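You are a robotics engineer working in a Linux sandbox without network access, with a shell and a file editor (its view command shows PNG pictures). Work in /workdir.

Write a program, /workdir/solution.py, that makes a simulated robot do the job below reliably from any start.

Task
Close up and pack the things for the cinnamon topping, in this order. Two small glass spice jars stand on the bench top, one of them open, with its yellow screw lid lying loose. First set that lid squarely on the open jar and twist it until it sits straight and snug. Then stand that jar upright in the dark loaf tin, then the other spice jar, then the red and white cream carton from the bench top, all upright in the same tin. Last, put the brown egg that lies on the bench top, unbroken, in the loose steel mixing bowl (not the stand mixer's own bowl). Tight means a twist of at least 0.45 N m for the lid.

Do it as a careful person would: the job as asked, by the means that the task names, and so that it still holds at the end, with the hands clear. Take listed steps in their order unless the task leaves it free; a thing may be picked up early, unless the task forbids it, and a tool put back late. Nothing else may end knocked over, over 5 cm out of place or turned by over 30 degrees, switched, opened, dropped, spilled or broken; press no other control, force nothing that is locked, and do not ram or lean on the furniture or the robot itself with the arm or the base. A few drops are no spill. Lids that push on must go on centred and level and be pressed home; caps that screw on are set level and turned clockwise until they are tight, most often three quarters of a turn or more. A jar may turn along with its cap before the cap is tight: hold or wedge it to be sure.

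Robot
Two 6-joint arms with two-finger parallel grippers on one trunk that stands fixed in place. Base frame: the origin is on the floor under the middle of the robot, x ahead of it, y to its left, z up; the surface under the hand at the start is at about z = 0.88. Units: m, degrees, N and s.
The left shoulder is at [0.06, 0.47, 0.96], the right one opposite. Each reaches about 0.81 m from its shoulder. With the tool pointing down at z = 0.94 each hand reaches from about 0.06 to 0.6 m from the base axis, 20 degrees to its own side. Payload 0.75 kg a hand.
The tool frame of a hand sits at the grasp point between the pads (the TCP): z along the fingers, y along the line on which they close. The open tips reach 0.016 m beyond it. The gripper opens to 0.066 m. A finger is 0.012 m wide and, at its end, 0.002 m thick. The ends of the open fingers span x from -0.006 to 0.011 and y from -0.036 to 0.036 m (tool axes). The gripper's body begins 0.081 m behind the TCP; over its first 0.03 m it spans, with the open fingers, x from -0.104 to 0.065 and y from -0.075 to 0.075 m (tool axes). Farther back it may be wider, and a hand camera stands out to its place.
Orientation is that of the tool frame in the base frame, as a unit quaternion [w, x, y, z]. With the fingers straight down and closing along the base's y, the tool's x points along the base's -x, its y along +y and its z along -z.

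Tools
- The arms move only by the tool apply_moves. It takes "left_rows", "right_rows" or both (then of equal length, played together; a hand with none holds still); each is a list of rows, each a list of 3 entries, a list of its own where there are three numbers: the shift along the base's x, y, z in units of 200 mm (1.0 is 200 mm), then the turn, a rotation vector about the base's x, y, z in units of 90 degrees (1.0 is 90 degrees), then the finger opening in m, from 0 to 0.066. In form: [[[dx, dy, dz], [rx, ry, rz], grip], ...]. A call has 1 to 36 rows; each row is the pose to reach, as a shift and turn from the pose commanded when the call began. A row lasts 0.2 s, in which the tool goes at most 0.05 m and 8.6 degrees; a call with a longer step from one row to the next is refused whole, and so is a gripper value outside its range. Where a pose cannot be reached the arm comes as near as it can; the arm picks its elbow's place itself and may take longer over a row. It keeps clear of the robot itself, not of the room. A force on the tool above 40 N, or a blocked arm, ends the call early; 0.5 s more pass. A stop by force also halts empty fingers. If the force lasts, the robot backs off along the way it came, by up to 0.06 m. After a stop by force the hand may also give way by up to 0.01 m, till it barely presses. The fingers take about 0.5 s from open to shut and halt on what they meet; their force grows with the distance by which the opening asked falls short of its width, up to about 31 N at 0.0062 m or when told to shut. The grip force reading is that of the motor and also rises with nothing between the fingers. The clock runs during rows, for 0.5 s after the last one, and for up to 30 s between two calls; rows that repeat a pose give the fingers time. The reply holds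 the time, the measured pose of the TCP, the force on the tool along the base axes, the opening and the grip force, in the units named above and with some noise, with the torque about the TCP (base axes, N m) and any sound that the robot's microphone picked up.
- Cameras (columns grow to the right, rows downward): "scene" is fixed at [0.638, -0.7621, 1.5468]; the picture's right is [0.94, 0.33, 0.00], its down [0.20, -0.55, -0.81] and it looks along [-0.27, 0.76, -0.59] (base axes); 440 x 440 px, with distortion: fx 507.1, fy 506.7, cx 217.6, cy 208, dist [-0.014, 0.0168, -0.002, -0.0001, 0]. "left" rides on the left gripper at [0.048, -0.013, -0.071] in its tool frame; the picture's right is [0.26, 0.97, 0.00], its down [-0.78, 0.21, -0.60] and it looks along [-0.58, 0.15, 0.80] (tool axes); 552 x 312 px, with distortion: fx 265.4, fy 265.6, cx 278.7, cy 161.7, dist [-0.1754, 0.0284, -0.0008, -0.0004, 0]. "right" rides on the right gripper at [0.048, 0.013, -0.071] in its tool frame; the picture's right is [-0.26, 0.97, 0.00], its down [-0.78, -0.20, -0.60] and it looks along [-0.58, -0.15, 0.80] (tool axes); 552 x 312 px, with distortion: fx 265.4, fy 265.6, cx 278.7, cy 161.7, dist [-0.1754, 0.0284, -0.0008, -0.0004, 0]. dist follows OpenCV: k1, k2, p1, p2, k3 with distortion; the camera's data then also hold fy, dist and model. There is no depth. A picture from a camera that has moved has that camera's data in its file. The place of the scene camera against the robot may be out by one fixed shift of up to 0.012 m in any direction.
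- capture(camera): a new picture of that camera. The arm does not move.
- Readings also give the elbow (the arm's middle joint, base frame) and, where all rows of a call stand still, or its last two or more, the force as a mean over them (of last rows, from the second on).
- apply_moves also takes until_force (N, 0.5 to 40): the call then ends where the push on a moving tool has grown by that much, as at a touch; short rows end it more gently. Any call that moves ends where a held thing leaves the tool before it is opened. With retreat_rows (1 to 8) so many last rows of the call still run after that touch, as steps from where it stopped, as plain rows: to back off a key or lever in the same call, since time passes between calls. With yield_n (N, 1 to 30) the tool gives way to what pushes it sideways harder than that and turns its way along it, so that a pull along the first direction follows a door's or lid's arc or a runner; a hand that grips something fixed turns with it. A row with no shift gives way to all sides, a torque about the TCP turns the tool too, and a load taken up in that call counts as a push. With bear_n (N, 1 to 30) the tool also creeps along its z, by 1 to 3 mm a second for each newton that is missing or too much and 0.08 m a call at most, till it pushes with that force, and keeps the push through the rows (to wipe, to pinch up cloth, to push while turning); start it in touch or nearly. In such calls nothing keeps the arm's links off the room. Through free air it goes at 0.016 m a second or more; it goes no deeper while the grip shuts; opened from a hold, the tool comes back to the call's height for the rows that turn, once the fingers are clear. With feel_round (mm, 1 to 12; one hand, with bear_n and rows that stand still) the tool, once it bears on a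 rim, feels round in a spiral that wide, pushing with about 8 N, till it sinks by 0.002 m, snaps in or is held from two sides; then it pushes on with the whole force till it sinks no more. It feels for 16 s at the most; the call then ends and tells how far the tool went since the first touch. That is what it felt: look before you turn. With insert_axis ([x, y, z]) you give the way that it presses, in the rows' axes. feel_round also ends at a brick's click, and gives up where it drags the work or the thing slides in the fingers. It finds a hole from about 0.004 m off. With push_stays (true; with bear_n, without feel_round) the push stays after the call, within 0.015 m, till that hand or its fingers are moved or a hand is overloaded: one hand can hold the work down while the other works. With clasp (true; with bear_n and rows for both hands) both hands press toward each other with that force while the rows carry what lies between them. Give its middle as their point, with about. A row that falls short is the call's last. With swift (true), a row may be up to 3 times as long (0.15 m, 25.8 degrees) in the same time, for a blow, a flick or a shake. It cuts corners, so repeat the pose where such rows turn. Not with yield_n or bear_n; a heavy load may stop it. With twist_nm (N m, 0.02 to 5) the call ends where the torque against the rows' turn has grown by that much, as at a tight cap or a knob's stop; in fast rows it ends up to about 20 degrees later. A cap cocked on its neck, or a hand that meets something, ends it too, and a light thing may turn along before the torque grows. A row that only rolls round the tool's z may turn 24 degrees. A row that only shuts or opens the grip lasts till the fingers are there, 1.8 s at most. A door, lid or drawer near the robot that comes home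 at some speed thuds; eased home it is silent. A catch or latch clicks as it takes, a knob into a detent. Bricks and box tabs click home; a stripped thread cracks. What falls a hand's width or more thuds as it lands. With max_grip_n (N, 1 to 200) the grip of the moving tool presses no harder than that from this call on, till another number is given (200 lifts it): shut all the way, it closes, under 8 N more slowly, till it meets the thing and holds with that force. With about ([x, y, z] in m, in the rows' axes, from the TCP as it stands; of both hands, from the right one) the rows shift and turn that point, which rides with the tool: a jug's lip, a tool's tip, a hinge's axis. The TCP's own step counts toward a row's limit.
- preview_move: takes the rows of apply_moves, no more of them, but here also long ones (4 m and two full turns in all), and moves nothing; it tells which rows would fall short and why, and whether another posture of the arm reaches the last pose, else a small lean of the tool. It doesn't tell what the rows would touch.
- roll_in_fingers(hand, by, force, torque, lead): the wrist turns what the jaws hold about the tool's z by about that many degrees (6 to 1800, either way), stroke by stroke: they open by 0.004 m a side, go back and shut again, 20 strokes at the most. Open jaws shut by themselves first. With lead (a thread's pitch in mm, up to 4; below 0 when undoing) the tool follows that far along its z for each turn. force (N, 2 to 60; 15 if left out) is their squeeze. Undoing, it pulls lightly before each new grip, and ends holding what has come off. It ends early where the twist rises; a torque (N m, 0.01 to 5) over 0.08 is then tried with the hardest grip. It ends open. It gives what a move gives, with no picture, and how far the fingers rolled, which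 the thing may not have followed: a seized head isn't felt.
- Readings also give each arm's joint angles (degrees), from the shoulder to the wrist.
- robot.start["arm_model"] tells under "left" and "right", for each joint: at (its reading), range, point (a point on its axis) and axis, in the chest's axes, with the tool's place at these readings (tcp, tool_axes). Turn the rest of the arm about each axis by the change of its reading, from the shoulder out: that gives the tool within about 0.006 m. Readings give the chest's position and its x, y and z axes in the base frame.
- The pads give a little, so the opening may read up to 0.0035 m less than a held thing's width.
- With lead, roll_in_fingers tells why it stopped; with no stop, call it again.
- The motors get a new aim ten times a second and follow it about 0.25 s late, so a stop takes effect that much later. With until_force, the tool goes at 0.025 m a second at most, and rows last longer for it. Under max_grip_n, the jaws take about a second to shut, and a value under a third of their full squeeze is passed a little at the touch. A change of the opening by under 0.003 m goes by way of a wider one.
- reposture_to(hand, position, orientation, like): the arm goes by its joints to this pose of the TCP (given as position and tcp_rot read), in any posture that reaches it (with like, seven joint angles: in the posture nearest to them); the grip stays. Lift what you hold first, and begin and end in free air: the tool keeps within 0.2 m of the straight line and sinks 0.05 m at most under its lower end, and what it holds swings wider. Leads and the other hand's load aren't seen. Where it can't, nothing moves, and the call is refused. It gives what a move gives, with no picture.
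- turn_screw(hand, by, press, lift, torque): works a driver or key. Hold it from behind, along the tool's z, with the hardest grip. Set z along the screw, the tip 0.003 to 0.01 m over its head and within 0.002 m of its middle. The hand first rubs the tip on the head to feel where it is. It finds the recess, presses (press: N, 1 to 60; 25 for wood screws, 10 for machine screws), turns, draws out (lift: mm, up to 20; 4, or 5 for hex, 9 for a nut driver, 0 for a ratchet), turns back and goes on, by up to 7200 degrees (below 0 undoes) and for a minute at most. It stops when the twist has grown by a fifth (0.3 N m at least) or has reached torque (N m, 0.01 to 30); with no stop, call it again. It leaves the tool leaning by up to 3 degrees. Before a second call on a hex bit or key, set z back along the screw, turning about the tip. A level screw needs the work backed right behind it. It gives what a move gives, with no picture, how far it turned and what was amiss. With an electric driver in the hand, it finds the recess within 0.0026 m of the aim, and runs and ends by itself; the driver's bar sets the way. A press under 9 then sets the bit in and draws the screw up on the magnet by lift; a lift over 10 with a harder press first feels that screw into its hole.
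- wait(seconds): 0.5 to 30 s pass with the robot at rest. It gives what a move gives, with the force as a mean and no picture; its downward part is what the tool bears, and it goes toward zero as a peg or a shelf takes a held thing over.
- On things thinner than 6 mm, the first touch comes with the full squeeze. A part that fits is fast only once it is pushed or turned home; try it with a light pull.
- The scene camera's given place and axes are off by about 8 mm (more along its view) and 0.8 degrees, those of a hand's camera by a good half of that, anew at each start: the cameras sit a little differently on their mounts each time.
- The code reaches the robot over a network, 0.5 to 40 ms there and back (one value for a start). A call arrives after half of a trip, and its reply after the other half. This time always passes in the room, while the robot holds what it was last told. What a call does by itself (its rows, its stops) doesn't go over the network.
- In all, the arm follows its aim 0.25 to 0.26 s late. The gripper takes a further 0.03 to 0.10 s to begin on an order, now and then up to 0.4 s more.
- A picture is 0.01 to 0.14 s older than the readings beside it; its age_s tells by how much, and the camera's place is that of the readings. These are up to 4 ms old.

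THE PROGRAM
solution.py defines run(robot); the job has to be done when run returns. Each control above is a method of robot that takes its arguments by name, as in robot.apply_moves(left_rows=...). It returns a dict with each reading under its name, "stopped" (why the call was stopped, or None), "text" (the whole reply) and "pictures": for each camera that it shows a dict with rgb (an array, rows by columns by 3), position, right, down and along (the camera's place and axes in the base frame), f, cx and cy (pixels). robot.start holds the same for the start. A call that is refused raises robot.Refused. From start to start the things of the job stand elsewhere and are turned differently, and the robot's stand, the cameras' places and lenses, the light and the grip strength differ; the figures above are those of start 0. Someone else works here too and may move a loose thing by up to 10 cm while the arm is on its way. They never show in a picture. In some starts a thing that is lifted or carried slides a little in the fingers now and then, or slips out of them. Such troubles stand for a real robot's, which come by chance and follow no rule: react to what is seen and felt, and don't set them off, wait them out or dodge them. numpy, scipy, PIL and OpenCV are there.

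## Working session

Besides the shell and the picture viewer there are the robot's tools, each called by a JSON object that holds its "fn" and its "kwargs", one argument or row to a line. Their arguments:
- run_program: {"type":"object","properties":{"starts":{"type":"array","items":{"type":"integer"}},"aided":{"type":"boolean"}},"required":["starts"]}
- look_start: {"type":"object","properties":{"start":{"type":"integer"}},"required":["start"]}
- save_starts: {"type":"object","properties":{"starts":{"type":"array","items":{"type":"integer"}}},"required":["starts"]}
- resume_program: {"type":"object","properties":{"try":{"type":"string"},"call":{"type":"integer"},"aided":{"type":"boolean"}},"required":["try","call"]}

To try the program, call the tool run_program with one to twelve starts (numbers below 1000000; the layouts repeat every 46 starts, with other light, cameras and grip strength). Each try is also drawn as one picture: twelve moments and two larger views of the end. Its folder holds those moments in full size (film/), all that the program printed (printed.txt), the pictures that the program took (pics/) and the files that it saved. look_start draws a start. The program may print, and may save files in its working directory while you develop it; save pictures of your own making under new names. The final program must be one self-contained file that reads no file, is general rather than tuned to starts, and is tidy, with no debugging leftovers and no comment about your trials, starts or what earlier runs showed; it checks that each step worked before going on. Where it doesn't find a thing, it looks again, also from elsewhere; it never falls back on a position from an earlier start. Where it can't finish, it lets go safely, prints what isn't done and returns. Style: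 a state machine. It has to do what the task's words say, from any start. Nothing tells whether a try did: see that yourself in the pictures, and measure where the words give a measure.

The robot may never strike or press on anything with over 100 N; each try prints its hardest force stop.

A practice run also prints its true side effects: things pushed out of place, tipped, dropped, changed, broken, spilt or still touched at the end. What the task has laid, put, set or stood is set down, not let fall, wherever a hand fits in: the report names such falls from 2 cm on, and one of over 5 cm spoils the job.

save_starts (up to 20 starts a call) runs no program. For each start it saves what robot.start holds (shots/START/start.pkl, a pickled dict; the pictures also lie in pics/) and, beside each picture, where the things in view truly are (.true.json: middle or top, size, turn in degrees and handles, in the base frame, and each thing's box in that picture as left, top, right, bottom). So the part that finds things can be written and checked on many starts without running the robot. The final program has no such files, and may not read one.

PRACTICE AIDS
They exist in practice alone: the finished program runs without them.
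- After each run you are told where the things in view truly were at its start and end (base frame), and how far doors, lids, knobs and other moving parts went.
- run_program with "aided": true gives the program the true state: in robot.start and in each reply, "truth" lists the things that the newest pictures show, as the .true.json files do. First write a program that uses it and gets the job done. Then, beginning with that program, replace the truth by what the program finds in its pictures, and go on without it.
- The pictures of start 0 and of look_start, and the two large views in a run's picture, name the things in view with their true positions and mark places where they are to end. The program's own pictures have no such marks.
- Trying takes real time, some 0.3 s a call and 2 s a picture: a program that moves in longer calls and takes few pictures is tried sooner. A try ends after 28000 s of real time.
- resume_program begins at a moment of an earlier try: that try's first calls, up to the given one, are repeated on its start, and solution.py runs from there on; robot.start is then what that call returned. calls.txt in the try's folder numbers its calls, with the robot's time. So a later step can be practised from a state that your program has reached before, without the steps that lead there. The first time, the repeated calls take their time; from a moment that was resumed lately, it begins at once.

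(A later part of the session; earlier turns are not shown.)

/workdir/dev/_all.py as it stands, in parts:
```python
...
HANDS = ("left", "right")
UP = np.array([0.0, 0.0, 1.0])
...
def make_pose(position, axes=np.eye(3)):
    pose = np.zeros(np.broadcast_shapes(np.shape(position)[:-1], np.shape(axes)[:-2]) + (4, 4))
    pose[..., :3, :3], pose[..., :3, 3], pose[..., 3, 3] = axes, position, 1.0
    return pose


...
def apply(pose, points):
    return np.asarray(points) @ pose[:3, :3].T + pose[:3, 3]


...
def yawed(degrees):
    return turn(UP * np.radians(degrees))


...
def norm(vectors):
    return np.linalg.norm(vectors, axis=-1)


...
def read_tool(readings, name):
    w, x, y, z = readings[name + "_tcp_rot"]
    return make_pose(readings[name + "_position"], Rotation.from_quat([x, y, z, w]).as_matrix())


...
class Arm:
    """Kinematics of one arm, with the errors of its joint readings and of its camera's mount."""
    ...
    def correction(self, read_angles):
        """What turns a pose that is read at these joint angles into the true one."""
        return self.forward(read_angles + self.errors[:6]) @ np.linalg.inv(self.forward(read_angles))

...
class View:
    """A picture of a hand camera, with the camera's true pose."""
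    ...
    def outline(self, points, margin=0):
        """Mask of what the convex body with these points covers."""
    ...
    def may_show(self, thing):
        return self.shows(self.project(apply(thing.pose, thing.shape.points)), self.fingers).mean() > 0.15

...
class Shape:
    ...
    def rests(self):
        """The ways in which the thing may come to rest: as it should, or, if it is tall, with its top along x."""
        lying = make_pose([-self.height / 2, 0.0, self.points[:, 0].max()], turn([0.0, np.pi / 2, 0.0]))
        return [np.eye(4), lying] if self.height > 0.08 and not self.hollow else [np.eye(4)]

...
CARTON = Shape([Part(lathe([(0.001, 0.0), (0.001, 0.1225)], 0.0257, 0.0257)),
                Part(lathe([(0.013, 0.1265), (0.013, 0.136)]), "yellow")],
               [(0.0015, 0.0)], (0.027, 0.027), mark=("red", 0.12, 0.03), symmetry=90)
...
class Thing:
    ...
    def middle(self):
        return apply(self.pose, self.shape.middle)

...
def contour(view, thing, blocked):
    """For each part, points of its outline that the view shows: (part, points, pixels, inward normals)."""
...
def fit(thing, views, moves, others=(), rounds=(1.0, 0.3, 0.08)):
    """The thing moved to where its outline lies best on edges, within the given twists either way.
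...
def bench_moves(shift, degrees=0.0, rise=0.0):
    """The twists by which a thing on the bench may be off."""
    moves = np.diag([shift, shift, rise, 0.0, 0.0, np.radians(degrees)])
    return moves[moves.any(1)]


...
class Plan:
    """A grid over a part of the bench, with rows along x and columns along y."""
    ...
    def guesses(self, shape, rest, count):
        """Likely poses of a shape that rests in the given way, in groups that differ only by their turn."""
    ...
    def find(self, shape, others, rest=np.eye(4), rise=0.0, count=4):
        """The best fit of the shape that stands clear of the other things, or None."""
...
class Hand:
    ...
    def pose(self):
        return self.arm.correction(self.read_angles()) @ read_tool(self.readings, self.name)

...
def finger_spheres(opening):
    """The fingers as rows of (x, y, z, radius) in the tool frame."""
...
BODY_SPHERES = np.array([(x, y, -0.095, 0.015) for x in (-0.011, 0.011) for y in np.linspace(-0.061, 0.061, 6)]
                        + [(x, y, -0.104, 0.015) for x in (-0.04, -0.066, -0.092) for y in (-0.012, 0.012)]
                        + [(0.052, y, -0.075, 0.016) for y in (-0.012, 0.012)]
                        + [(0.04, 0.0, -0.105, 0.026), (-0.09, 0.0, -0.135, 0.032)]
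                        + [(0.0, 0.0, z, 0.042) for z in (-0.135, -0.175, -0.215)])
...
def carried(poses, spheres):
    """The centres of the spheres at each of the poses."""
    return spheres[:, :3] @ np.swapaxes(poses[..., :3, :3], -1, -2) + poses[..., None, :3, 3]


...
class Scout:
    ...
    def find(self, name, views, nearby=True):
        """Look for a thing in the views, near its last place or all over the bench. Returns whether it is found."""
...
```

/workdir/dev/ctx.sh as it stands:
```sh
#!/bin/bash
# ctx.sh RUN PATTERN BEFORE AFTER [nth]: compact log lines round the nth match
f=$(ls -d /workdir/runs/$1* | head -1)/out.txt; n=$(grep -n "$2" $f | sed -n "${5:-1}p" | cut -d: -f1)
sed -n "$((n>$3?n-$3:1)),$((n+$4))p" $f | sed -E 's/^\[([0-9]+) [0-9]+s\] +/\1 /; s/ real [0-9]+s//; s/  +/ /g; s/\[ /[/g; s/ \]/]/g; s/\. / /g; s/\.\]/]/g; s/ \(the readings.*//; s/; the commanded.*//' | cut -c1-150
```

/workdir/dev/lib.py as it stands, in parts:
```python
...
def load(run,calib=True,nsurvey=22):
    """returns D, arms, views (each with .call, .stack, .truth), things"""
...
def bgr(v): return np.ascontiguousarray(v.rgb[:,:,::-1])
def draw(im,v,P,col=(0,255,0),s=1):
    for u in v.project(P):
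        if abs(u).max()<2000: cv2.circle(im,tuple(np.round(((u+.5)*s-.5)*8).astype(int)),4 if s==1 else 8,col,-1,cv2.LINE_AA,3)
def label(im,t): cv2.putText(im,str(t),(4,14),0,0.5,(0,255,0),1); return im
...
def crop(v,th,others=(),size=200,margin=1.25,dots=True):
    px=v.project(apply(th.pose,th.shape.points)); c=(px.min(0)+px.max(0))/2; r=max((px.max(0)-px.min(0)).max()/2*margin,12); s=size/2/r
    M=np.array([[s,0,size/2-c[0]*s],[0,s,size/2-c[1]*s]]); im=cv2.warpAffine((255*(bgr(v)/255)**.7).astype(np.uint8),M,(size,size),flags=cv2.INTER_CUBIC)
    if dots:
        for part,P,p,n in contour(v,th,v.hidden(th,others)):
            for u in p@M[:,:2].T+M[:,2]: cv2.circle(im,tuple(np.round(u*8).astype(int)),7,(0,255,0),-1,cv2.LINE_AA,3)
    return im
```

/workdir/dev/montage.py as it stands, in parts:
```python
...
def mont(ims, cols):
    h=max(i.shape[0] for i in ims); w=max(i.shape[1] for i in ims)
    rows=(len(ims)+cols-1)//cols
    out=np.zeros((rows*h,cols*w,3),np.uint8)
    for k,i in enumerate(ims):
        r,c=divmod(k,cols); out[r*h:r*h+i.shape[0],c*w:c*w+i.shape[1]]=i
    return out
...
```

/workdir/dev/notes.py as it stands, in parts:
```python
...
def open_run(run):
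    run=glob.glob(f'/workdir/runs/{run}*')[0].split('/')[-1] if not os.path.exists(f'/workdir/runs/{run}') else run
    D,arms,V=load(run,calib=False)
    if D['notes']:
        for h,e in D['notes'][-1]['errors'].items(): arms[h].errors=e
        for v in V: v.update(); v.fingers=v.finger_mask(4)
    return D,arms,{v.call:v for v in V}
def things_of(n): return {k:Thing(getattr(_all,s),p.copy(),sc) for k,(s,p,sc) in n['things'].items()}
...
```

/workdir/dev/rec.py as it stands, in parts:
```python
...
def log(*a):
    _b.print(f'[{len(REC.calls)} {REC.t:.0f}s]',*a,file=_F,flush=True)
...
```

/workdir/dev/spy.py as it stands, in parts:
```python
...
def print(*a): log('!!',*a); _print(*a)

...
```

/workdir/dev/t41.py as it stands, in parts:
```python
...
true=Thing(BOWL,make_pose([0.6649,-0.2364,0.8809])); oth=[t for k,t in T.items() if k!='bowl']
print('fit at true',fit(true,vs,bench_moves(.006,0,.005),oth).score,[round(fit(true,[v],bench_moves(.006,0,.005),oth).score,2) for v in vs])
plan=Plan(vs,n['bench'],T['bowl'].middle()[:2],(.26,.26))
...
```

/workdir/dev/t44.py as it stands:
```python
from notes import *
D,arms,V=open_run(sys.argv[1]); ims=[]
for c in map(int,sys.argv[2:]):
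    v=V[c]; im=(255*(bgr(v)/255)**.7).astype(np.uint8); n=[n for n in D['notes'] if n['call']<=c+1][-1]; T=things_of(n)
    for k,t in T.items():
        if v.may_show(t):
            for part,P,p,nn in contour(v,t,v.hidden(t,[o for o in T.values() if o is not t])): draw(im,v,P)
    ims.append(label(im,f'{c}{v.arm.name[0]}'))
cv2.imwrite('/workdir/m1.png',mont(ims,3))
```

View /workdir/m1.png

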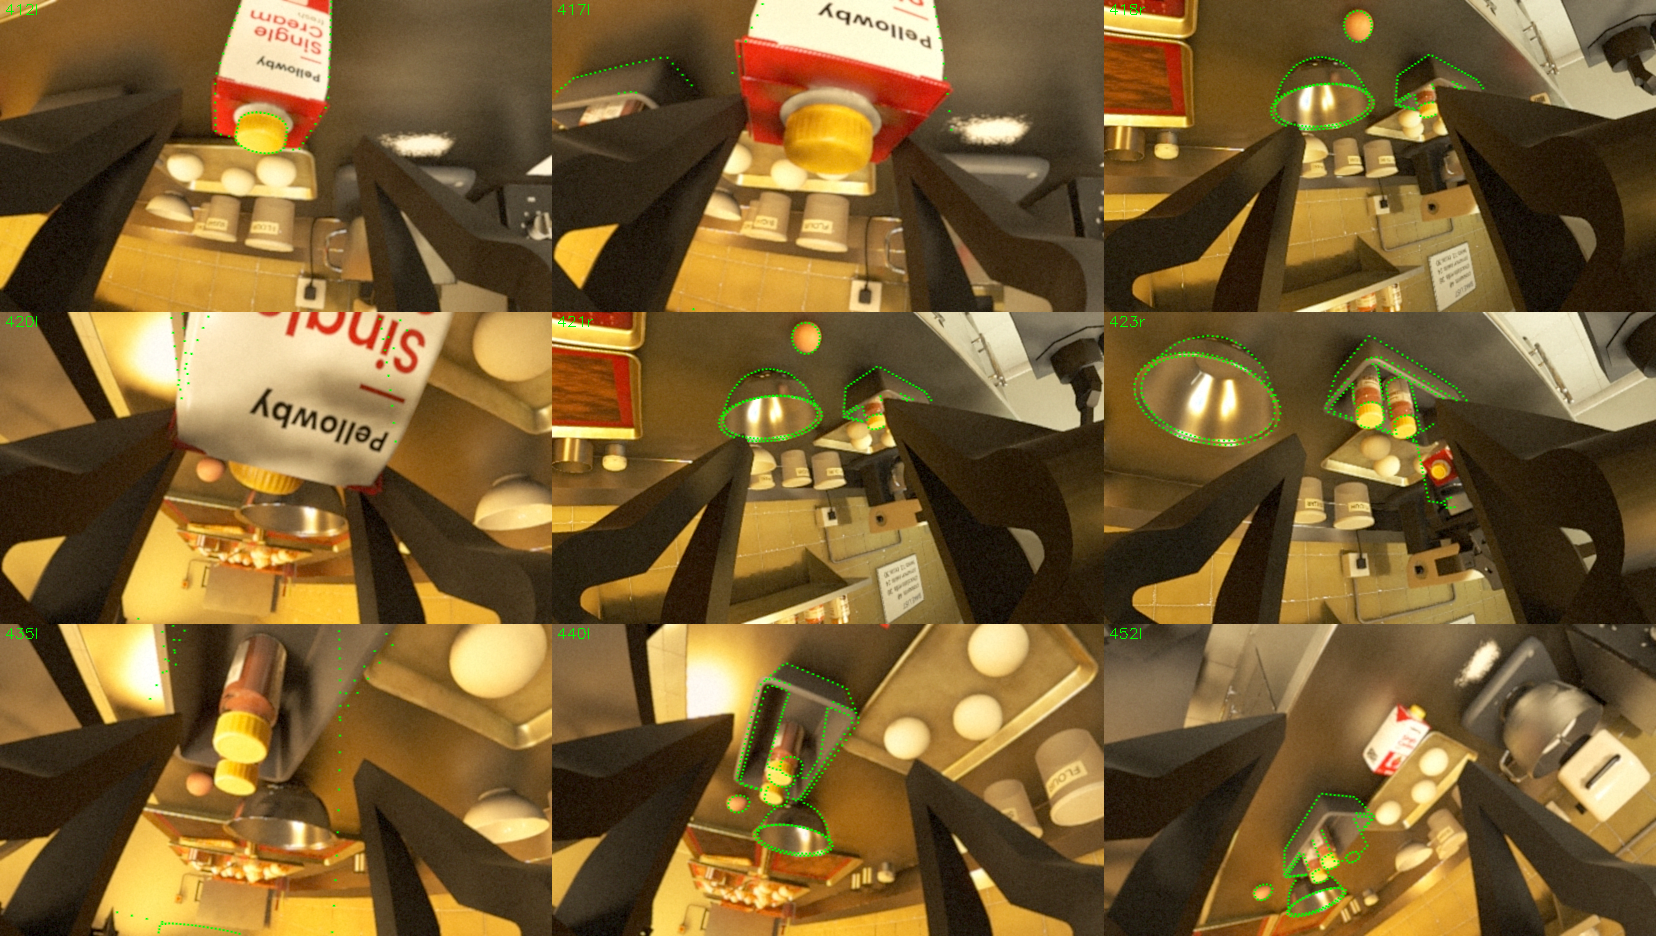

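```bash
cd /workdir && dev/ctx.sh 027_start27 "held thing left" 12 32; cd dev; cat > t45.py <<'E'
"""all slips: truth of the held thing in the tool frame, at each look"""
from notes import *
TN={'open jar':'spice jar','other jar':'spice jar','carton':'single cream carton','lid':'lid','egg':'egg'}
for d in sorted(glob.glob('/workdir/runs/0[12]*_start*')):
    run=d.split('/')[-1]
    try: D=pickle.load(open(d+'/log.pkl','rb')); N=D['notes']
    except Exception as e: continue
    rd=dict(D['start']); ref=None; R=[]
    for n,kw,r,st in D['calls']:
        if n!='capture' and 'time' in r: rd={**rd,**r}
        R.append(rd)
        if r.get('stopped') and 'left the tool' in r['stopped']: print(run,len(R),'LEFT',st[:6])
    last=None; count=0
    for i,n in enumerate(N):
        if n['kind']=='sight': last=n; ref=None
        if n['kind']!='load' or last is None: continue
        c=n['views'][0]; h=D['calls'][c-1][1]['camera']; tr=[t for t in D['calls'][c-1][2].get('truth') or [] if t['name']==TN[n['name']] and 'centre' in t]
        if not tr: continue
        tool=read_tool(R[c-1],h); t=min(tr,key=lambda t:norm(np.array(t['centre'])-tool[:3,3]))
        if ref is None:
            g=max(k for k in range(c) if 'close_on' in D['calls'][k][3] and 'set_grip' in D['calls'][k][3]); tool0=read_tool(R[g],h)
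            t0=[x for k in range(g-12,g+1) for x in D['calls'][k][2].get('truth') or [] if x['name']==TN[n['name']] and 'centre' in x and norm(np.array(x['centre'])-tool0[:3,3])<.07]
            if not t0: continue
            t0=min(t0[::-1],key=lambda x:norm(np.array(x['centre'])-tool0[:3,3])//.03); ref=apply(np.linalg.inv(tool0),t0['centre']); prev=ref; k=0
        k+=1; now=apply(np.linalg.inv(tool),t['centre'])
        if norm(now-prev)>.007: print(run,c,n['name'],'look',k,'slid',((now-prev)*1000).round(0),'tilt',t.get('tilt'),'w',R[c-1][h+'_width'],'lift',round(tool[2,3]-tool0[2,3],3),'believed off',((apply(n['pose'],getattr(_all,n['shape']).middle)-t['centre'])*1000).round(0))
        prev=now
E
sed -i 's/^from notes import \*/from notes import *\nimport _all/' t45.py; timeout 560 python3 t45.py
```

```text
289 r [0.2696 -0.3804 1.1699] err [-0.4 -0.4 -0.1] 0.3 F [10 2 9] w 0.0546 
290 stays other jar False [280, 282, 284, 286, 288] 0.17 mark -0.2
290 find other jar 6 [0.4222 0.101 0.8802] tilt0 s0.86
290 == choose other jar
290 == pick other jar
290 plan left cost 9.4 lean 45 h 0.068 q [56 16 103 -52 36 -103] goal [0.5381 0.0574 0.8839]
291 r [0.2692 -0.3796 1.1703] err [-0.8 0.4 0.3] 0.2 F [8 -4 10] w 0.0546 
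292 l [0.372 0.1146 0.9992] err [1.1 -0.1 -2] 0.5 F [1 1 4] w 0.063 
293 sight other jar [293] d [-0.5 -0.2 -0.6] [0.4217 0.1008 0.8796] tilt0 s0.78 
294 l [0.4127 0.1031 0.9566] err [-0.8 0.2 0.5] 0.1 F [-8 9 1] w 0.063 
295 l [0.4222 0.1008 0.9471] err [0.5 0.1 -0.5] 0.2 F [-8 8 2] w 0.063 
296 grip l 0.0 w 0.0409 29.0 [0.4229 0.1001 0.9479] 
297 l [0.4219 0.1011 1.0399] err [-0.3 0.2 2] 0.8 F [3 -4 4] w 0.0 stopped in row 8 (left hand): the held thing left the tool
297 !! Setback in pick: the left arm was stopped: stopped in row 8 (left hand): the held thing left the tool
297 == recover other jar
299 grip l 0.014 w 0.014 0.1 [0.4218 0.1011 1.0398] 
300 l [0.4206 0.101 1.1262] err [-1.2 -0.1 11.3] 1.5 F [0 0 -8] w 0.014 
300 == review other jar
301 truth spice jar [0.433, 0.1, 0.93] -162.0 0
301 truth lid [0.433, 0.1, 0.974] -162.0 0
302 r [0.2723 -0.38 1.1683] err [2.3 -0 -1.7] 0.6 F [-6 5 -11] w 0.0546 
303 l [0.2715 0.3809 1.1691] err [1.5 0.9 -0.8] 0.7 F [7 -3 7] w 0.014 
305 track other jar [301, 304, 305] d [9 1 3] 0.64 wide [10 -2 -1] 0.71
305 == choose other jar
305 == pick other jar
305 plan left cost 9.4 lean 45 h 0.068 q [56 15 104 -52 35 -103] goal [0.5381 0.0574 0.8839]
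306 r [0.2689 -0.3796 1.1703] err [-1.1 0.4 0.3] 0.6 F [7 -5 10] w 0.0546 
307 l [0.3685 0.1153 0.9999] err [-0.7 -1 -1.1] 0.6 F [0 -2 5] w 0.063 
308 sight other jar [308] d [9.7 -1.4 -0.7] [0.4297 0.0998 0.8793] tilt0 s0.75 
309 l [0.3798 0.1156 1.0008] err [0.9 0.6 0.5] 0.4 F [-8 10 -1] w 0.063 
310 l [0.422 0.1026 0.9545] err [0.3 0 -1.3] 0.5 F [-8 10 1] w 0.063 
311 l [0.4298 0.1004 0.9482] err [0 0.2 0.9] 0.3 F [-9 9 1] w 0.063 
312 grip l 0.0 w 0.0409 28.8 [0.4304 0.1001 0.9484] 
313 l [0.4192 0.101 1.0359] err [-1 -0.6 -2.1] 0.3 F [2 1 -10] w 0.0409 
313 INJECT ['tin', 'open jar'] [-0.085 0.016 0]
313 == carry other jar
314 truth spice jar [0.422, 0.101, 1.018] -162.0 0
314 truth lid [0.422, 0.101, 1.062] -162.0 0
314 load other jar [314] w 0.0409 slid(tool) [1.6 -0.3 2.4] [0 1.7 -0] [0.4228 0.0995 0.9662] tilt2 s0.57 
315 stays tin False [315] 0.21 mark 0.0
315 SEARCH tin
316 r [0.2913 -0.1768 1.1719] err [0.4 -0.2 -0.3] 0.4 F [-6 -8 -8] w 0.0546 
317 truth lid [0.422, 0.101, 1.065] -162.0 1
318 r [0.2704 -0.3802 1.1704] err [0.3 -0.2 0.4] 0.3 F [10 3 8] w 0.0546 
319 truth spice jar [0.422, 0.1, 1.022] -162.0 1Traceback (most recent call last):
  File "/workdir/dev/t45.py", line 16, in <module>
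    if n['kind']=='sight': last=n; ref=None
       ~^^^^^^^^
KeyError: 'kind'
```

```bash
cd /workdir/dev; sed -i "s/if n\['kind'\]=='sight'/if 'kind' not in n: continue\n        if n['kind']=='sight'/" t45.py; timeout 560 python3 t45.py; grep -l "left the tool" /workdir/runs/*/printed.txt /workdir/runs/*/out.txt
```

```text
015_start0 63 LEFT ['play', 'run', 'run', '<module>', '_run_code', '_run_module_as_main']
019_start2 57 open jar look 2 slid [ 1.  2. 22.] tilt 0 w 0.0411 lift 0.022 believed off [ 3.  4. -0.]
019_start2 242 open jar look 1 slid [19.  0. 33.] tilt 2 w 0.0377 lift 0.088 believed off [1. 1. 3.]
021_start10 148 open jar look 2 slid [11.  5.  5.] tilt 0 w 0.0409 lift 0.099 believed off [ 7. -7.  6.]
021_start10 180 other jar look 1 slid [14. -5. 37.] tilt 2 w 0.0378 lift 0.087 believed off [ 6. -5.  8.]
021_start3 211 egg look 2 slid [-11.  -0.   1.] tilt 67 w 0.0375 lift 0.132 believed off [ 4. 14.  8.]
021_start4 170 LEFT ['play', 'follow', 'g', 'run', 'move', 'pick']
021_start5 231 LEFT ['play', 'set_grip', 'g', 'close_on', 'pick', 'g']
021_start7 211 LEFT ['play', 'follow', 'g', 'run', 'move', 'slide']
021_start7 296 LEFT ['play', 'set_grip', 'g', 'close_on', 'pick', 'g']
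022_start11 240 other jar look 2 slid [12.  4. -2.] tilt 2 w 0.0404 lift 0.078 believed off [  4. -10.  -1.]
022_start15 190 LEFT ['play', 'follow', 'g', 'run', 'move', 'pick']
022_start15 60 open jar look 2 slid [ 1.  0. 20.] tilt 1 w 0.0412 lift 0.02 believed off [ 4. -0. -2.]
022_start16 183 open jar look 2 slid [ 0. -6.  4.] tilt 2 w 0.041 lift 0.081 believed off [-7. 12.  5.]
022_start16 202 other jar look 1 slid [25.  6. 40.] tilt 2 w 0.0378 lift 0.09 believed off [-7. 10.  7.]
022_start16 231 carton look 2 slid [ 7. -2.  6.] tilt 2 w 0.0552 lift 0.086 believed off [-7. 11.  4.]
022_start16 292 egg look 2 slid [-4.  7.  6.] tilt 64 w 0.041 lift 0.139 believed off [-8. 10.  7.]
022_start8 261 egg look 2 slid [ 5. -6. -3.] tilt 74 w 0.0413 lift 0.134 believed off [7. 1. 2.]
023_start15 190 LEFT ['play', 'follow', 'g', 'run', 'move', 'carry']
023_start15 243 carton look 2 slid [ 0. -0.  7.] tilt 0 w 0.0553 lift 0.085 believed off [ 7. -1. -1.]
023_start19 189 other jar look 1 slid [15. -4. 28.] tilt 3 w 0.0376 lift 0.086 believed off [ 7. -7.  2.]
023_start8 228 egg look 2 slid [ 3. -8. -4.] tilt 65 w 0.0413 lift 0.128 believed off [ 6.  1. -1.]
027_start25 242 open jar look 1 slid [18.  2. 18.] tilt 1 w 0.0371 lift 0.088 believed off [-1.  1.  3.]
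027_start25 417 carton look 1 slid [31. -2. 45.] tilt 2 w 0.0544 lift 0.088 believed off [-1.  2. 59.]
027_start25 420 carton look 2 slid [ 24.   5. -42.] tilt 50 w 0.0544 lift 0.084 believed off [ -4. -40.  38.]
027_start25 523 egg look 2 slid [ 0. -8. -2.] tilt 120 w 0.0405 lift 0.122 believed off [ 5. -0.  6.]
027_start27 297 LEFT ['play', 'follow', 'g', 'run', 'move', 'pick']
027_start27 434 LEFT ['play', 'set_grip', 'g', 'close_on', 'pick', 'g']
/workdir/runs/021_start4/printed.txt
/workdir/runs/021_start7/printed.txt
/workdir/runs/022_start15/printed.txt
/workdir/runs/023_start15/printed.txt
/workdir/runs/027_start27/printed.txt
/workdir/runs/015_start0/out.txt
/workdir/runs/021_start4/out.txt
/workdir/runs/021_start5/out.txt
/workdir/runs/021_start7/out.txt
/workdir/runs/022_start15/out.txt
/workdir/runs/023_start15/out.txt
/workdir/runs/027_start27/out.txt
```

```bash
cd /workdir/dev; cat > t46.py <<'E'
"""in-hand checks: wide fit, and likeness of two pictures of the held thing"""
from notes import *
import _all
def likeness(a,b,mask):
    def detail(v):
        c=v.channels/(cv2.GaussianBlur(v.channels[...,0],(0,0),8)+25)[...,None]
        return (cv2.GaussianBlur(c,(0,0),3)-cv2.GaussianBlur(c,(0,0),8))[mask].ravel()
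    x,y=detail(a),detail(b); return x@y/(norm(x)*norm(y)+1e-9)
out=[]
for d in sorted(glob.glob('/workdir/runs/02[1-7]_start*')):
    run=d.split('/')[-1]
    if not os.path.exists(d+'/log.pkl'): continue
    D,arms,V=open_run(run); prev=None
    for n in D['notes']:
        if n['kind']=='sight': prev=None
        if n['kind']!='load' or n['views'][0] not in V: continue
        v=V[n['views'][0]]; th=Thing(getattr(_all,n['shape']),n['pose'])
        if prev and prev[0]['name']==n['name']:
            p,pv,pt=prev; P=apply(pt.pose,pt.shape.points); P=P[(P-pv.position)@pv.pose[:3,2]>.01]
            mask=pv.outline(P)&~pv.fingers
            out.append((run,n['call'],n['name'],likeness(pv,v,mask),n['score'],mask.sum()))
        prev=(n,v,th)
    pickle.dump(out,open('like.pkl','wb'))
for name in ('open jar','other jar','carton','lid','egg'):
    L=[o for o in out if o[2]==name]; print(name,len(L),np.percentile([o[3] for o in L],[0,5,20,50]).round(2),[(o[0],o[1],round(float(o[3]),2)) for o in sorted(L,key=lambda o:o[3])[:5]])
E
timeout 575 python3 t46.py
```

```text
bash:  8447 Killed                     timeout 575 python3 t46.py
```

```bash
cd /workdir/dev; free -g | head -2; cat >> notes.py <<'E'
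class Lazy(dict):
    def __init__(s,run):
        run=run if os.path.exists(f'/workdir/runs/{run}') else glob.glob(f'/workdir/runs/{run}*')[0].split('/')[-1]
        s.D=D=pickle.load(open(f'/workdir/runs/{run}/log.pkl','rb')); s.arms={h:Arm(h,D['start']) for h in HANDS}; rd=dict(D['start']); s.R=[]
        for n,kw,r,st in D['calls']:
            if n!='capture' and 'time' in r: rd={**rd,**r}
            s.R.append(rd)
        for h,e in D['notes'][-1]['errors'].items(): s.arms[h].errors=e
    def __missing__(s,c):
        n,kw,r,st=s.D['calls'][c-1]; h=kw['camera']; p=dict(r['pictures'][h]); p['rgb']=cv2.imdecode(p['rgb'],1); rd=s.R[c-1]
        v=View(p,s.arms[h],np.radians(rd[h+'_joint angles'])[Arm.JOINTS],rd[h+'_width']); v.call=c; v.truth=r.get('truth')
        o='left' if h=='right' else 'right'; tool=s.arms[o].correction(np.radians(rd[o+'_joint angles'])[Arm.JOINTS])@read_tool(rd,o)
        v.other_hand=[carried(tool,sp) for sp in (finger_spheres(rd[o+'_width']),BODY_SPHERES)]
        if len(s)>40: s.clear()
        s[c]=v; return v
E
sed -i 's/D,arms,V=open_run(run); prev=None/V=Lazy(run); D=V.D; prev=None/; s/ or n\[.views.\]\[0\] not in V//' t46.py; sed -i 's/D,arms,V=open_run(sys.argv\[1\]); ims=\[\]$/V=Lazy(sys.argv[1]); D=V.D; ims=[]/' t44.py; timeout 575 python3 t46.py
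```

```text
               total        used        free      shared  buff/cache   available
Mem:               3           0           3           0           0           3
open jar 77 [0.04 0.49 0.63 0.74] [('022_start15', 172, 0.04), ('022_start16', 183, 0.13), ('022_start15', 60, 0.19), ('021_start7', 58, 0.41), ('021_start10', 148, 0.5)]
other jar 36 [0.4  0.59 0.7  0.83] [('021_start7', 166, 0.4), ('022_start11', 240, 0.53), ('024_start18', 242, 0.61), ('027_start27', 321, 0.65), ('023_start21', 207, 0.66)]
carton 36 [-0.03  0.21  0.89  0.94] [('027_start25', 420, -0.03), ('023_start15', 243, 0.03), ('022_start16', 231, 0.27), ('025_start26', 312, 0.82), ('027_start26', 388, 0.84)]
lid 86 [0.5  0.66 0.82 0.92] [('027_start27', 125, 0.5), ('025_start28', 118, 0.58), ('027_start27', 128, 0.6), ('025_start28', 144, 0.65), ('021_start1', 156, 0.66)]
egg 103 [-0.01  0.21  0.42  0.71] [('021_start3', 211, -0.01), ('022_start15', 282, 0.15), ('022_start9', 237, 0.16), ('021_start12', 236, 0.19), ('022_start15', 298, 0.19)]
```

```bash
cd /workdir/dev; cat > t47.py <<'E'
from notes import *
import _all
ims=[]
for a in sys.argv[1:]:
    run,c=a.split(':'); V=Lazy(run); N=[n for n in V.D['notes'] if n['kind']=='load' and n['call']<=int(c)]
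    for n in N[-2:]:
        v=V[n['views'][0]]; t=Thing(getattr(_all,n['shape']),n['pose']); im=(255*(bgr(v)/255)**.7).astype(np.uint8)
        for part,P,p,nn in contour(v,t,v.fingers): draw(im,v,P)
        ims.append(label(cv2.resize(im,None,fx=.75,fy=.75),f"{run} {n['call']} {n['score']:.2f}"))
cv2.imwrite('/workdir/m1.png',mont(ims,4))
E
python3 t47.py 022_start15:172 022_start16:183 023_start15:243 022_start16:231 021_start7:193 021_start12:194 023_start17:194 021_start10:148
```

```text
(no output)
```

View /workdir/m1.png

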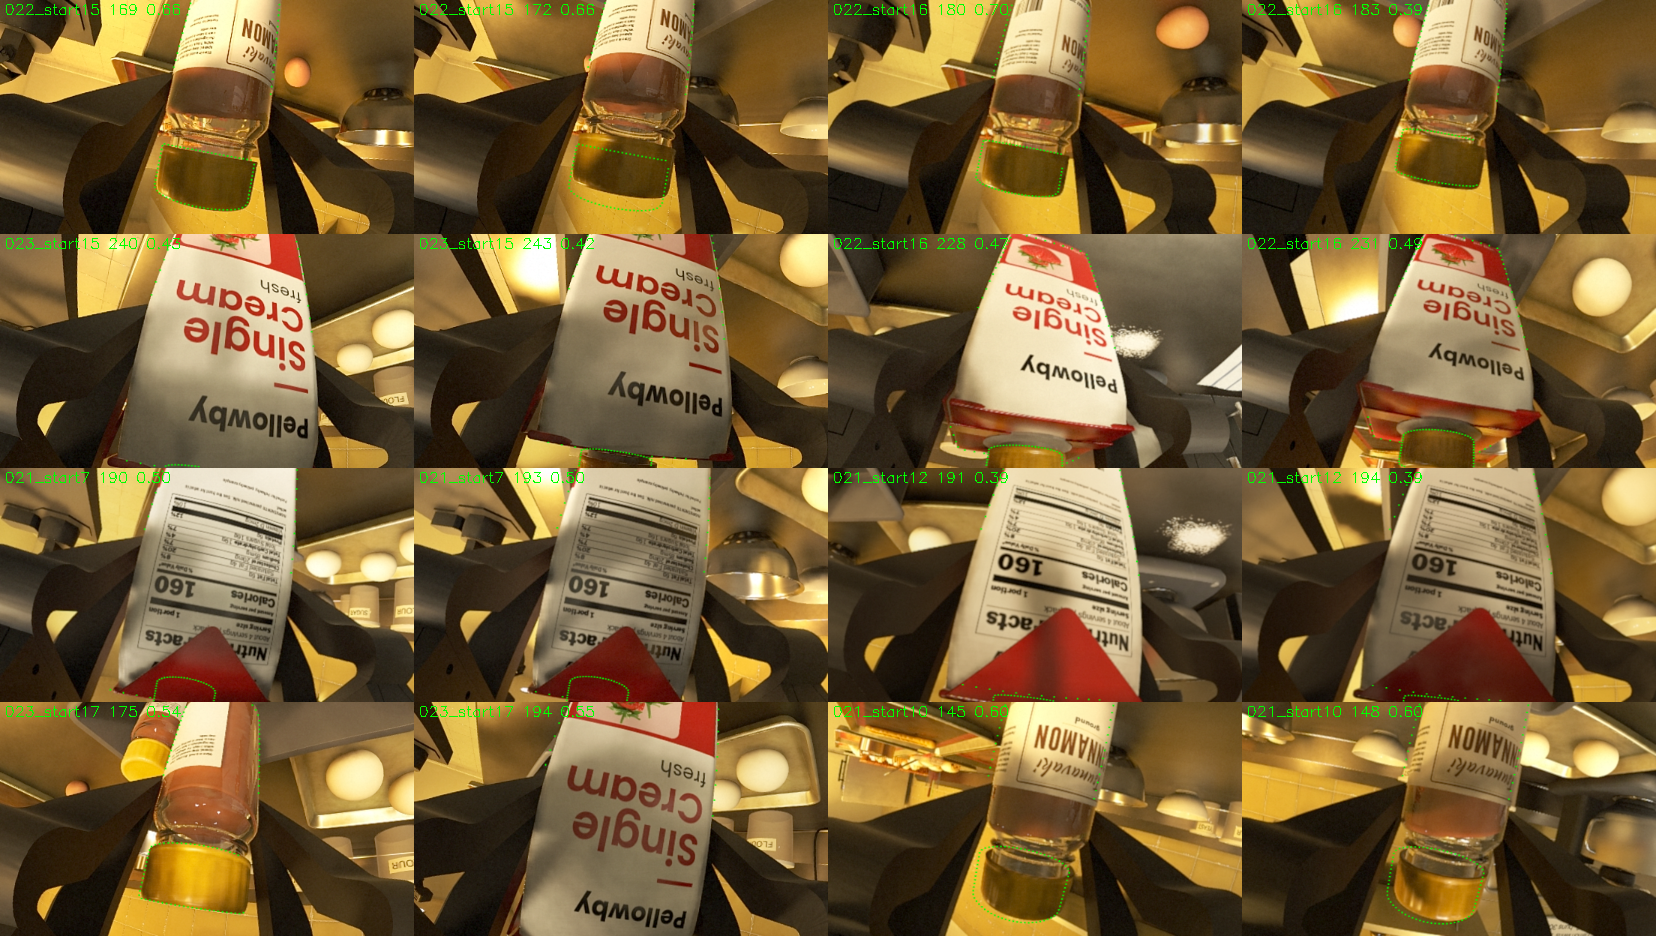

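```bash
cd /workdir/dev; cat > t48.py <<'E'
from notes import *
V=Lazy('027_start25'); D=V.D
n=[n for n in D['notes'] if n['call']<=496][-1]; T=things_of(n)
vs=[V[c] for c in range(451,497) if D['calls'][c-1][0]=='capture']; oth=[t for k,t in T.items() if k!='carton']
rest=CARTON.rests()[1]
true=Thing(CARTON,make_pose([.507,.396,.88],yawed(89))@rest)
r=fit(true,vs,bench_moves(.01,10,.005),oth); print('fit at true',r.score,r.middle())
plan=Plan(vs,n['bench'])
print([apply(g[0],CARTON.mark[1]*UP) for g in plan.guesses(CARTON,rest,8)], apply(r.pose,.12*UP))
r2=plan.find(CARTON,oth,rest,.005); print(r2.middle(),r2.score)
ims=[crop(v,r,oth,260,1.6) for v in sorted([v for v in vs if v.may_show(r)],key=lambda v:norm(v.position-r.middle()))[:8]]
cv2.imwrite('/workdir/m1.png',mont(ims,4))
E
python3 t48.py; cd ..; dev/ctx.sh 023_start15 "held thing left" 10 3;  dev/ctx.sh 027_start26 "no way to bring" 25 3
```

```text
fit at true 0.7857854 [0.5  0.4  0.91]
[array([0.52, 0.34, 0.91]), array([ 0.61, -0.43,  0.91]), array([ 0.83, -0.4 ,  0.91]), array([ 0.29, -0.48,  0.91]), array([ 0.52, -0.44,  0.91]), array([ 0.61, -0.49,  0.91]), array([ 0.67, -0.41,  0.91]), array([ 0.75, -0.4 ,  0.91])] [0.5  0.45 0.91]
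[ 0.34 -0.49  0.9 ] 0.4342778
183 l [0.3347 0.1575 0.9459] err [-0.8 2 -1.9] 0.8 F [-8 10 -1] w 0.0627 
184 l [0.3358 0.1546 0.9496] err [0.3 -0.9 1.8] 0.6 F [0 -1 -8] w 0.0627 
185 l [0.3356 0.1548 0.9481] err [0.1 -0.7 0.2] 0.2 F [-4 6 1] w 0.0627 
186 grip l 0.0 w 0.0424 26.5 [0.3354 0.1545 0.9481] 
187 l [0.3345 0.1566 1.0357] err [-0.3 1.2 -2.2] 0.6 F [1 1 -11] w 0.0424 
187 == carry other jar
188 truth spice jar [0.328, 0.157, 1.018] 167.0 1
188 truth lid [0.328, 0.157, 1.062] 167.0 1
188 load other jar [188] w 0.0424 slid(tool) [0.1 1 0.4] [0 0.5 0] [0.3343 0.1587 0.9671] tilt1 s0.51 
189 stays egg True 1.0
190 l [0.4589 0.1063 1.027] err [-36.7 12.9 -8.7] 1.3 F [17 -14 4] w 0.0 stopped in row 10 (left hand): the held thing left the tool
190 !! Setback in carry: the left arm was stopped: stopped in row 10 (left hand): the held thing left the tool
190 == recover other jar
192 grip l 0.014 w 0.014 0.1 [0.4572 0.1072 1.0389] 
295 grip l 0.0 w 0.0552 33.4 [0.5088 0.3339 0.9566] 
296 l [0.5096 0.3339 1.0421] err [0.4 0.2 -6.6] 0.6 F [1 -2 -12] w 0.0552 
296 INJECT ['tin', 'other jar', 'open jar'] [0.028 -0.045 0]
296 == carry carton
297 truth single cream carton [0.512, 0.335, 1.032] 169.0 1
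297 truth lid [0.513, 0.335, 1.096] 169.0 1
297 load carton [297] w 0.0552 slid(tool) [-0.5 0.8 0.4] [-0 0.4 -0] [0.5093 0.3349 0.9649] tilt1 s0.47 
298 stays other jar False [298] 0.11 mark 0.19
298 SEARCH other jar
299 r [0.3215 -0.2194 1.1728] err [-2.3 0.6 0.1] 0.5 F [-6 -8 -7] w 0.0549 
300 truth lid [0.513, 0.335, 1.099] 169.0 1
301 r [0.2724 -0.3814 1.1705] err [2.4 -1.4 0.5] 0.7 F [8 3 8] w 0.0549 
302 truth single cream carton [0.513, 0.335, 1.036] 168.0 1
302 stays other jar False [300, 302] 0.13 mark 0.16
302 find other jar 2 [0.4914 -0.0152 0.882] tilt0 s0.61
302 stays open jar False [298] 0.16 mark -0.23
302 SEARCH open jar
303 r [0.2215 -0.0609 1.1708] err [-1.7 -0.8 -1.9] 0.3 F [-1 -19 -12] w 0.0549 
304 truth lid [0.513, 0.335, 1.103] 168.0 0
305 r [0.3829 -0.2002 1.1596] err [1 0.7 -0.1] 0.1 F [12 13 10] w 0.0549 
306 truth single cream carton [0.513, 0.335, 1.039] 168.0 0
307 r [0.5113 -0.3585 1.1744] err [-0.1 -0.6 1.8] 0.5 F [-22 1 -15] w 0.0549 
309 r [0.2691 -0.3789 1.1684] err [-0.9 1.2 -1.6] 0.2 F [8 -2 9] w 0.0549 
310 stays open jar False [304, 306, 308, 310] 0.17 mark -0.13
310 find open jar 4 [0.4899 0.039 0.8843] tilt0 s0.64
310 !! Setback in carry: there is no way to bring the carton to its place
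310 == recover carton
310 == carry carton
311 load carton [311] w 0.0552 slid(tool) [-0.7 0.2 -0.2] [-0 0.3 -0] [0.5108 0.3351 0.9741] tilt1 s0.47 
```

View /workdir/m1.png

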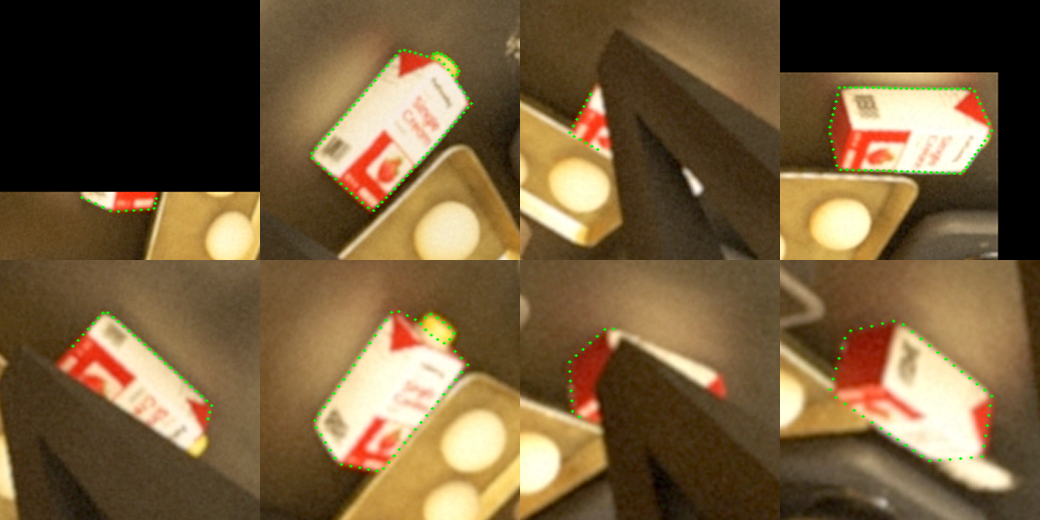

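```bash
cd /workdir; dev/ctx.sh 027_start26 "no way to bring" 0 130 3 | grep -v '^[0-9]* [lr] \[' | grep -v truth | head -70; dev/ctx.sh 023_start15 "held thing left" 0 40 | grep -v '^[0-9]* [lr] \['
```

```text
314 !! Setback in carry: there is no way to bring the carton to its place
314 == recover carton
314 == carry carton
315 load carton [315] w 0.0552 slid(tool) [-0 -0.1 -0.1] [0 0.3 0] [0.5106 0.3351 0.9742] tilt1 s0.47 
318 load carton [318] w 0.0552 slid(tool) [1.1 -0.5 1.1] [-0 0.2 -0] [0.4078 0.2981 0.976] tilt0 s0.43 
319 == set_down carton
326 grip l 0.066 w 0.066 0.2 [0.4074 0.3006 0.9569] 
327 == review carton
332 sight carton [331] d [0.9 0 0.4] [0.4079 0.3 0.8811] tilt0 s0.75 
332 stays tin False [332] 0.20 mark 0.0
332 SEARCH tin
342 stays tin False [336] 0.17 mark 0.0
342 find tin 5 NOT FOUND
342 track carton [331] d [0 -0 -0] 0.78 wide [0 -0 -0] 0.74
342 == choose carton
342 == seek carton
366 track carton [344, 346, 348, 350, 352, 356, 358, 365] d [1 -0 -0] 0.86 wide [1 -0 -1] 0.80
366 find tin 11 [0.5475 0.1081 0.8809] tilt0 s0.55
366 == choose carton
366 == pick carton
366 plan left cost 17.1 lean 45 h 0.105 q [46 13 99 -43 86 -63] goal [0.5955 0.108 0.8849]
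369 sight carton [369] d [1 -0.4 -2.1] [0.409 0.2996 0.8789] tilt0 s0.61 
373 grip l 0.0 w 0.0546 32.9 [0.4089 0.3001 0.9847] 
374 == carry carton
375 load carton [375] w 0.0546 slid(tool) [-0.9 -0.3 -0.7] [0 -0.8 -0] [0.405 0.2991 0.9668] tilt1 s0.65 
376 stays tin False [376] 0.41 mark 0.0
376 SEARCH tin
380 stays tin False [378, 380] 0.40 mark 0.0
380 find tin 2 [0.4874 0.0497 0.881] tilt0 s0.74
380 stays other jar False [376] 0.22 mark 0.22
380 SEARCH other jar
386 track other jar [382, 384, 386] d [7 7 4] 0.34 wide [26 9 3] 0.64
386 stays other jar False [382, 384, 386] 0.34 mark 0.26
386 find other jar 3 [0.489 -0.0184 0.884] tilt0 s0.78
388 load carton [388] w 0.0546 slid(tool) [0 0.3 -1] [-0 0.7 0] [0.4864 0.0909 1.0015] tilt0 s0.62 
389 track tin [388, 389] d [-0 -2 2] 0.67 wide [-0 -0 0] 0.62
389 == set_down carton
395 grip l 0.066 w 0.066 0.0 [0.4946 0.093 0.9926] 
396 == review carton
400 sight carton [397] d [8.9 -2.7 -1.3] [0.4966 0.089 0.8837] tilt0 s0.62 
400 track carton [397] d [0 -0 -0] 0.65 wide [-0 0 1] 0.58
400 stays open jar False [399] 0.18 mark -0.09
400 SEARCH open jar
412 stays open jar False [404, 406, 408, 410, 412] 0.22 mark -0.17
412 find open jar 6 [0.4924 0.0338 0.8847] tilt0 s0.76
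412 == choose carton
412 == pick bowl
412 plan right cost 3.5 lean 33 h 0.088 q [26 29 73 9 46 -42] goal [0.6348 -0.2374 0.8787]
415 sight bowl [415] d [-1.6 -0 2.4] [0.6633 -0.2369 0.8811] tilt0 s0.54 
420 grip r 0.0 w 0.0051 14.0 [0.5884 -0.1911 0.9697] 
420 == slide bowl
423 grip r 0.0188 w 0.0189 0.1 [0.5583 -0.1919 0.9707] 
424 == review bowl
428 sight bowl [428] d [-1 -0.6 2.7] [0.6339 -0.238 0.8814] tilt0 s0.60 
190 !! Setback in carry: the left arm was stopped: stopped in row 10 (left hand): the held thing left the tool
190 == recover other jar
192 grip l 0.014 w 0.014 0.1 [0.4572 0.1072 1.0389] 
193 == review other jar
194 truth spice jar [0.375, 0.129, 0.93] 164.0 0
194 truth lid [0.375, 0.129, 0.974] 164.0 0
197 track tin [196] d [2 -2 -0] 0.65 wide [3 -2 -1] 0.58
197 track other jar [196] d [-0 -2 6] 0.13 wide [-1 -32 5] 0.17
197 stays other jar False 0.0
197 SEARCH other jar True
209 track other jar [205, 207] d [4 1 5] 0.10 wide [33 32 5] 0.10
209 stays other jar False 0.0
209 find other jar 6 [0.3813 0.1295 0.8794] tilt0 s0.75
209 stays egg True 1.0
209 == choose other jar
209 == pick other jar
209 plan left cost 5.5 lean 30 h 0.068 q [47 7 108 -2 34 3] goal [0.4961 0.0943 0.8839]
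211 sight other jar [211] d [0.6 -0.3 -0.1] [0.382 0.1293 0.8793] tilt0 s0.78 
216 grip l 0.0 w 0.0424 26.8 [0.3834 0.1291 0.9467] 
217 == carry other jar
218 truth spice jar [0.373, 0.131, 1.02] 164.0 0
218 truth lid [0.374, 0.131, 1.065] 164.0 0
218 load other jar [218] w 0.0424 slid(tool) [-0.7 1 -0.5] [-0 0.1 -0] [0.3799 0.1314 0.9702] tilt0 s0.53 
219 stays egg True 1.0
221 truth spice jar [0.489, 0.094, 1.019] 163.0 0
```

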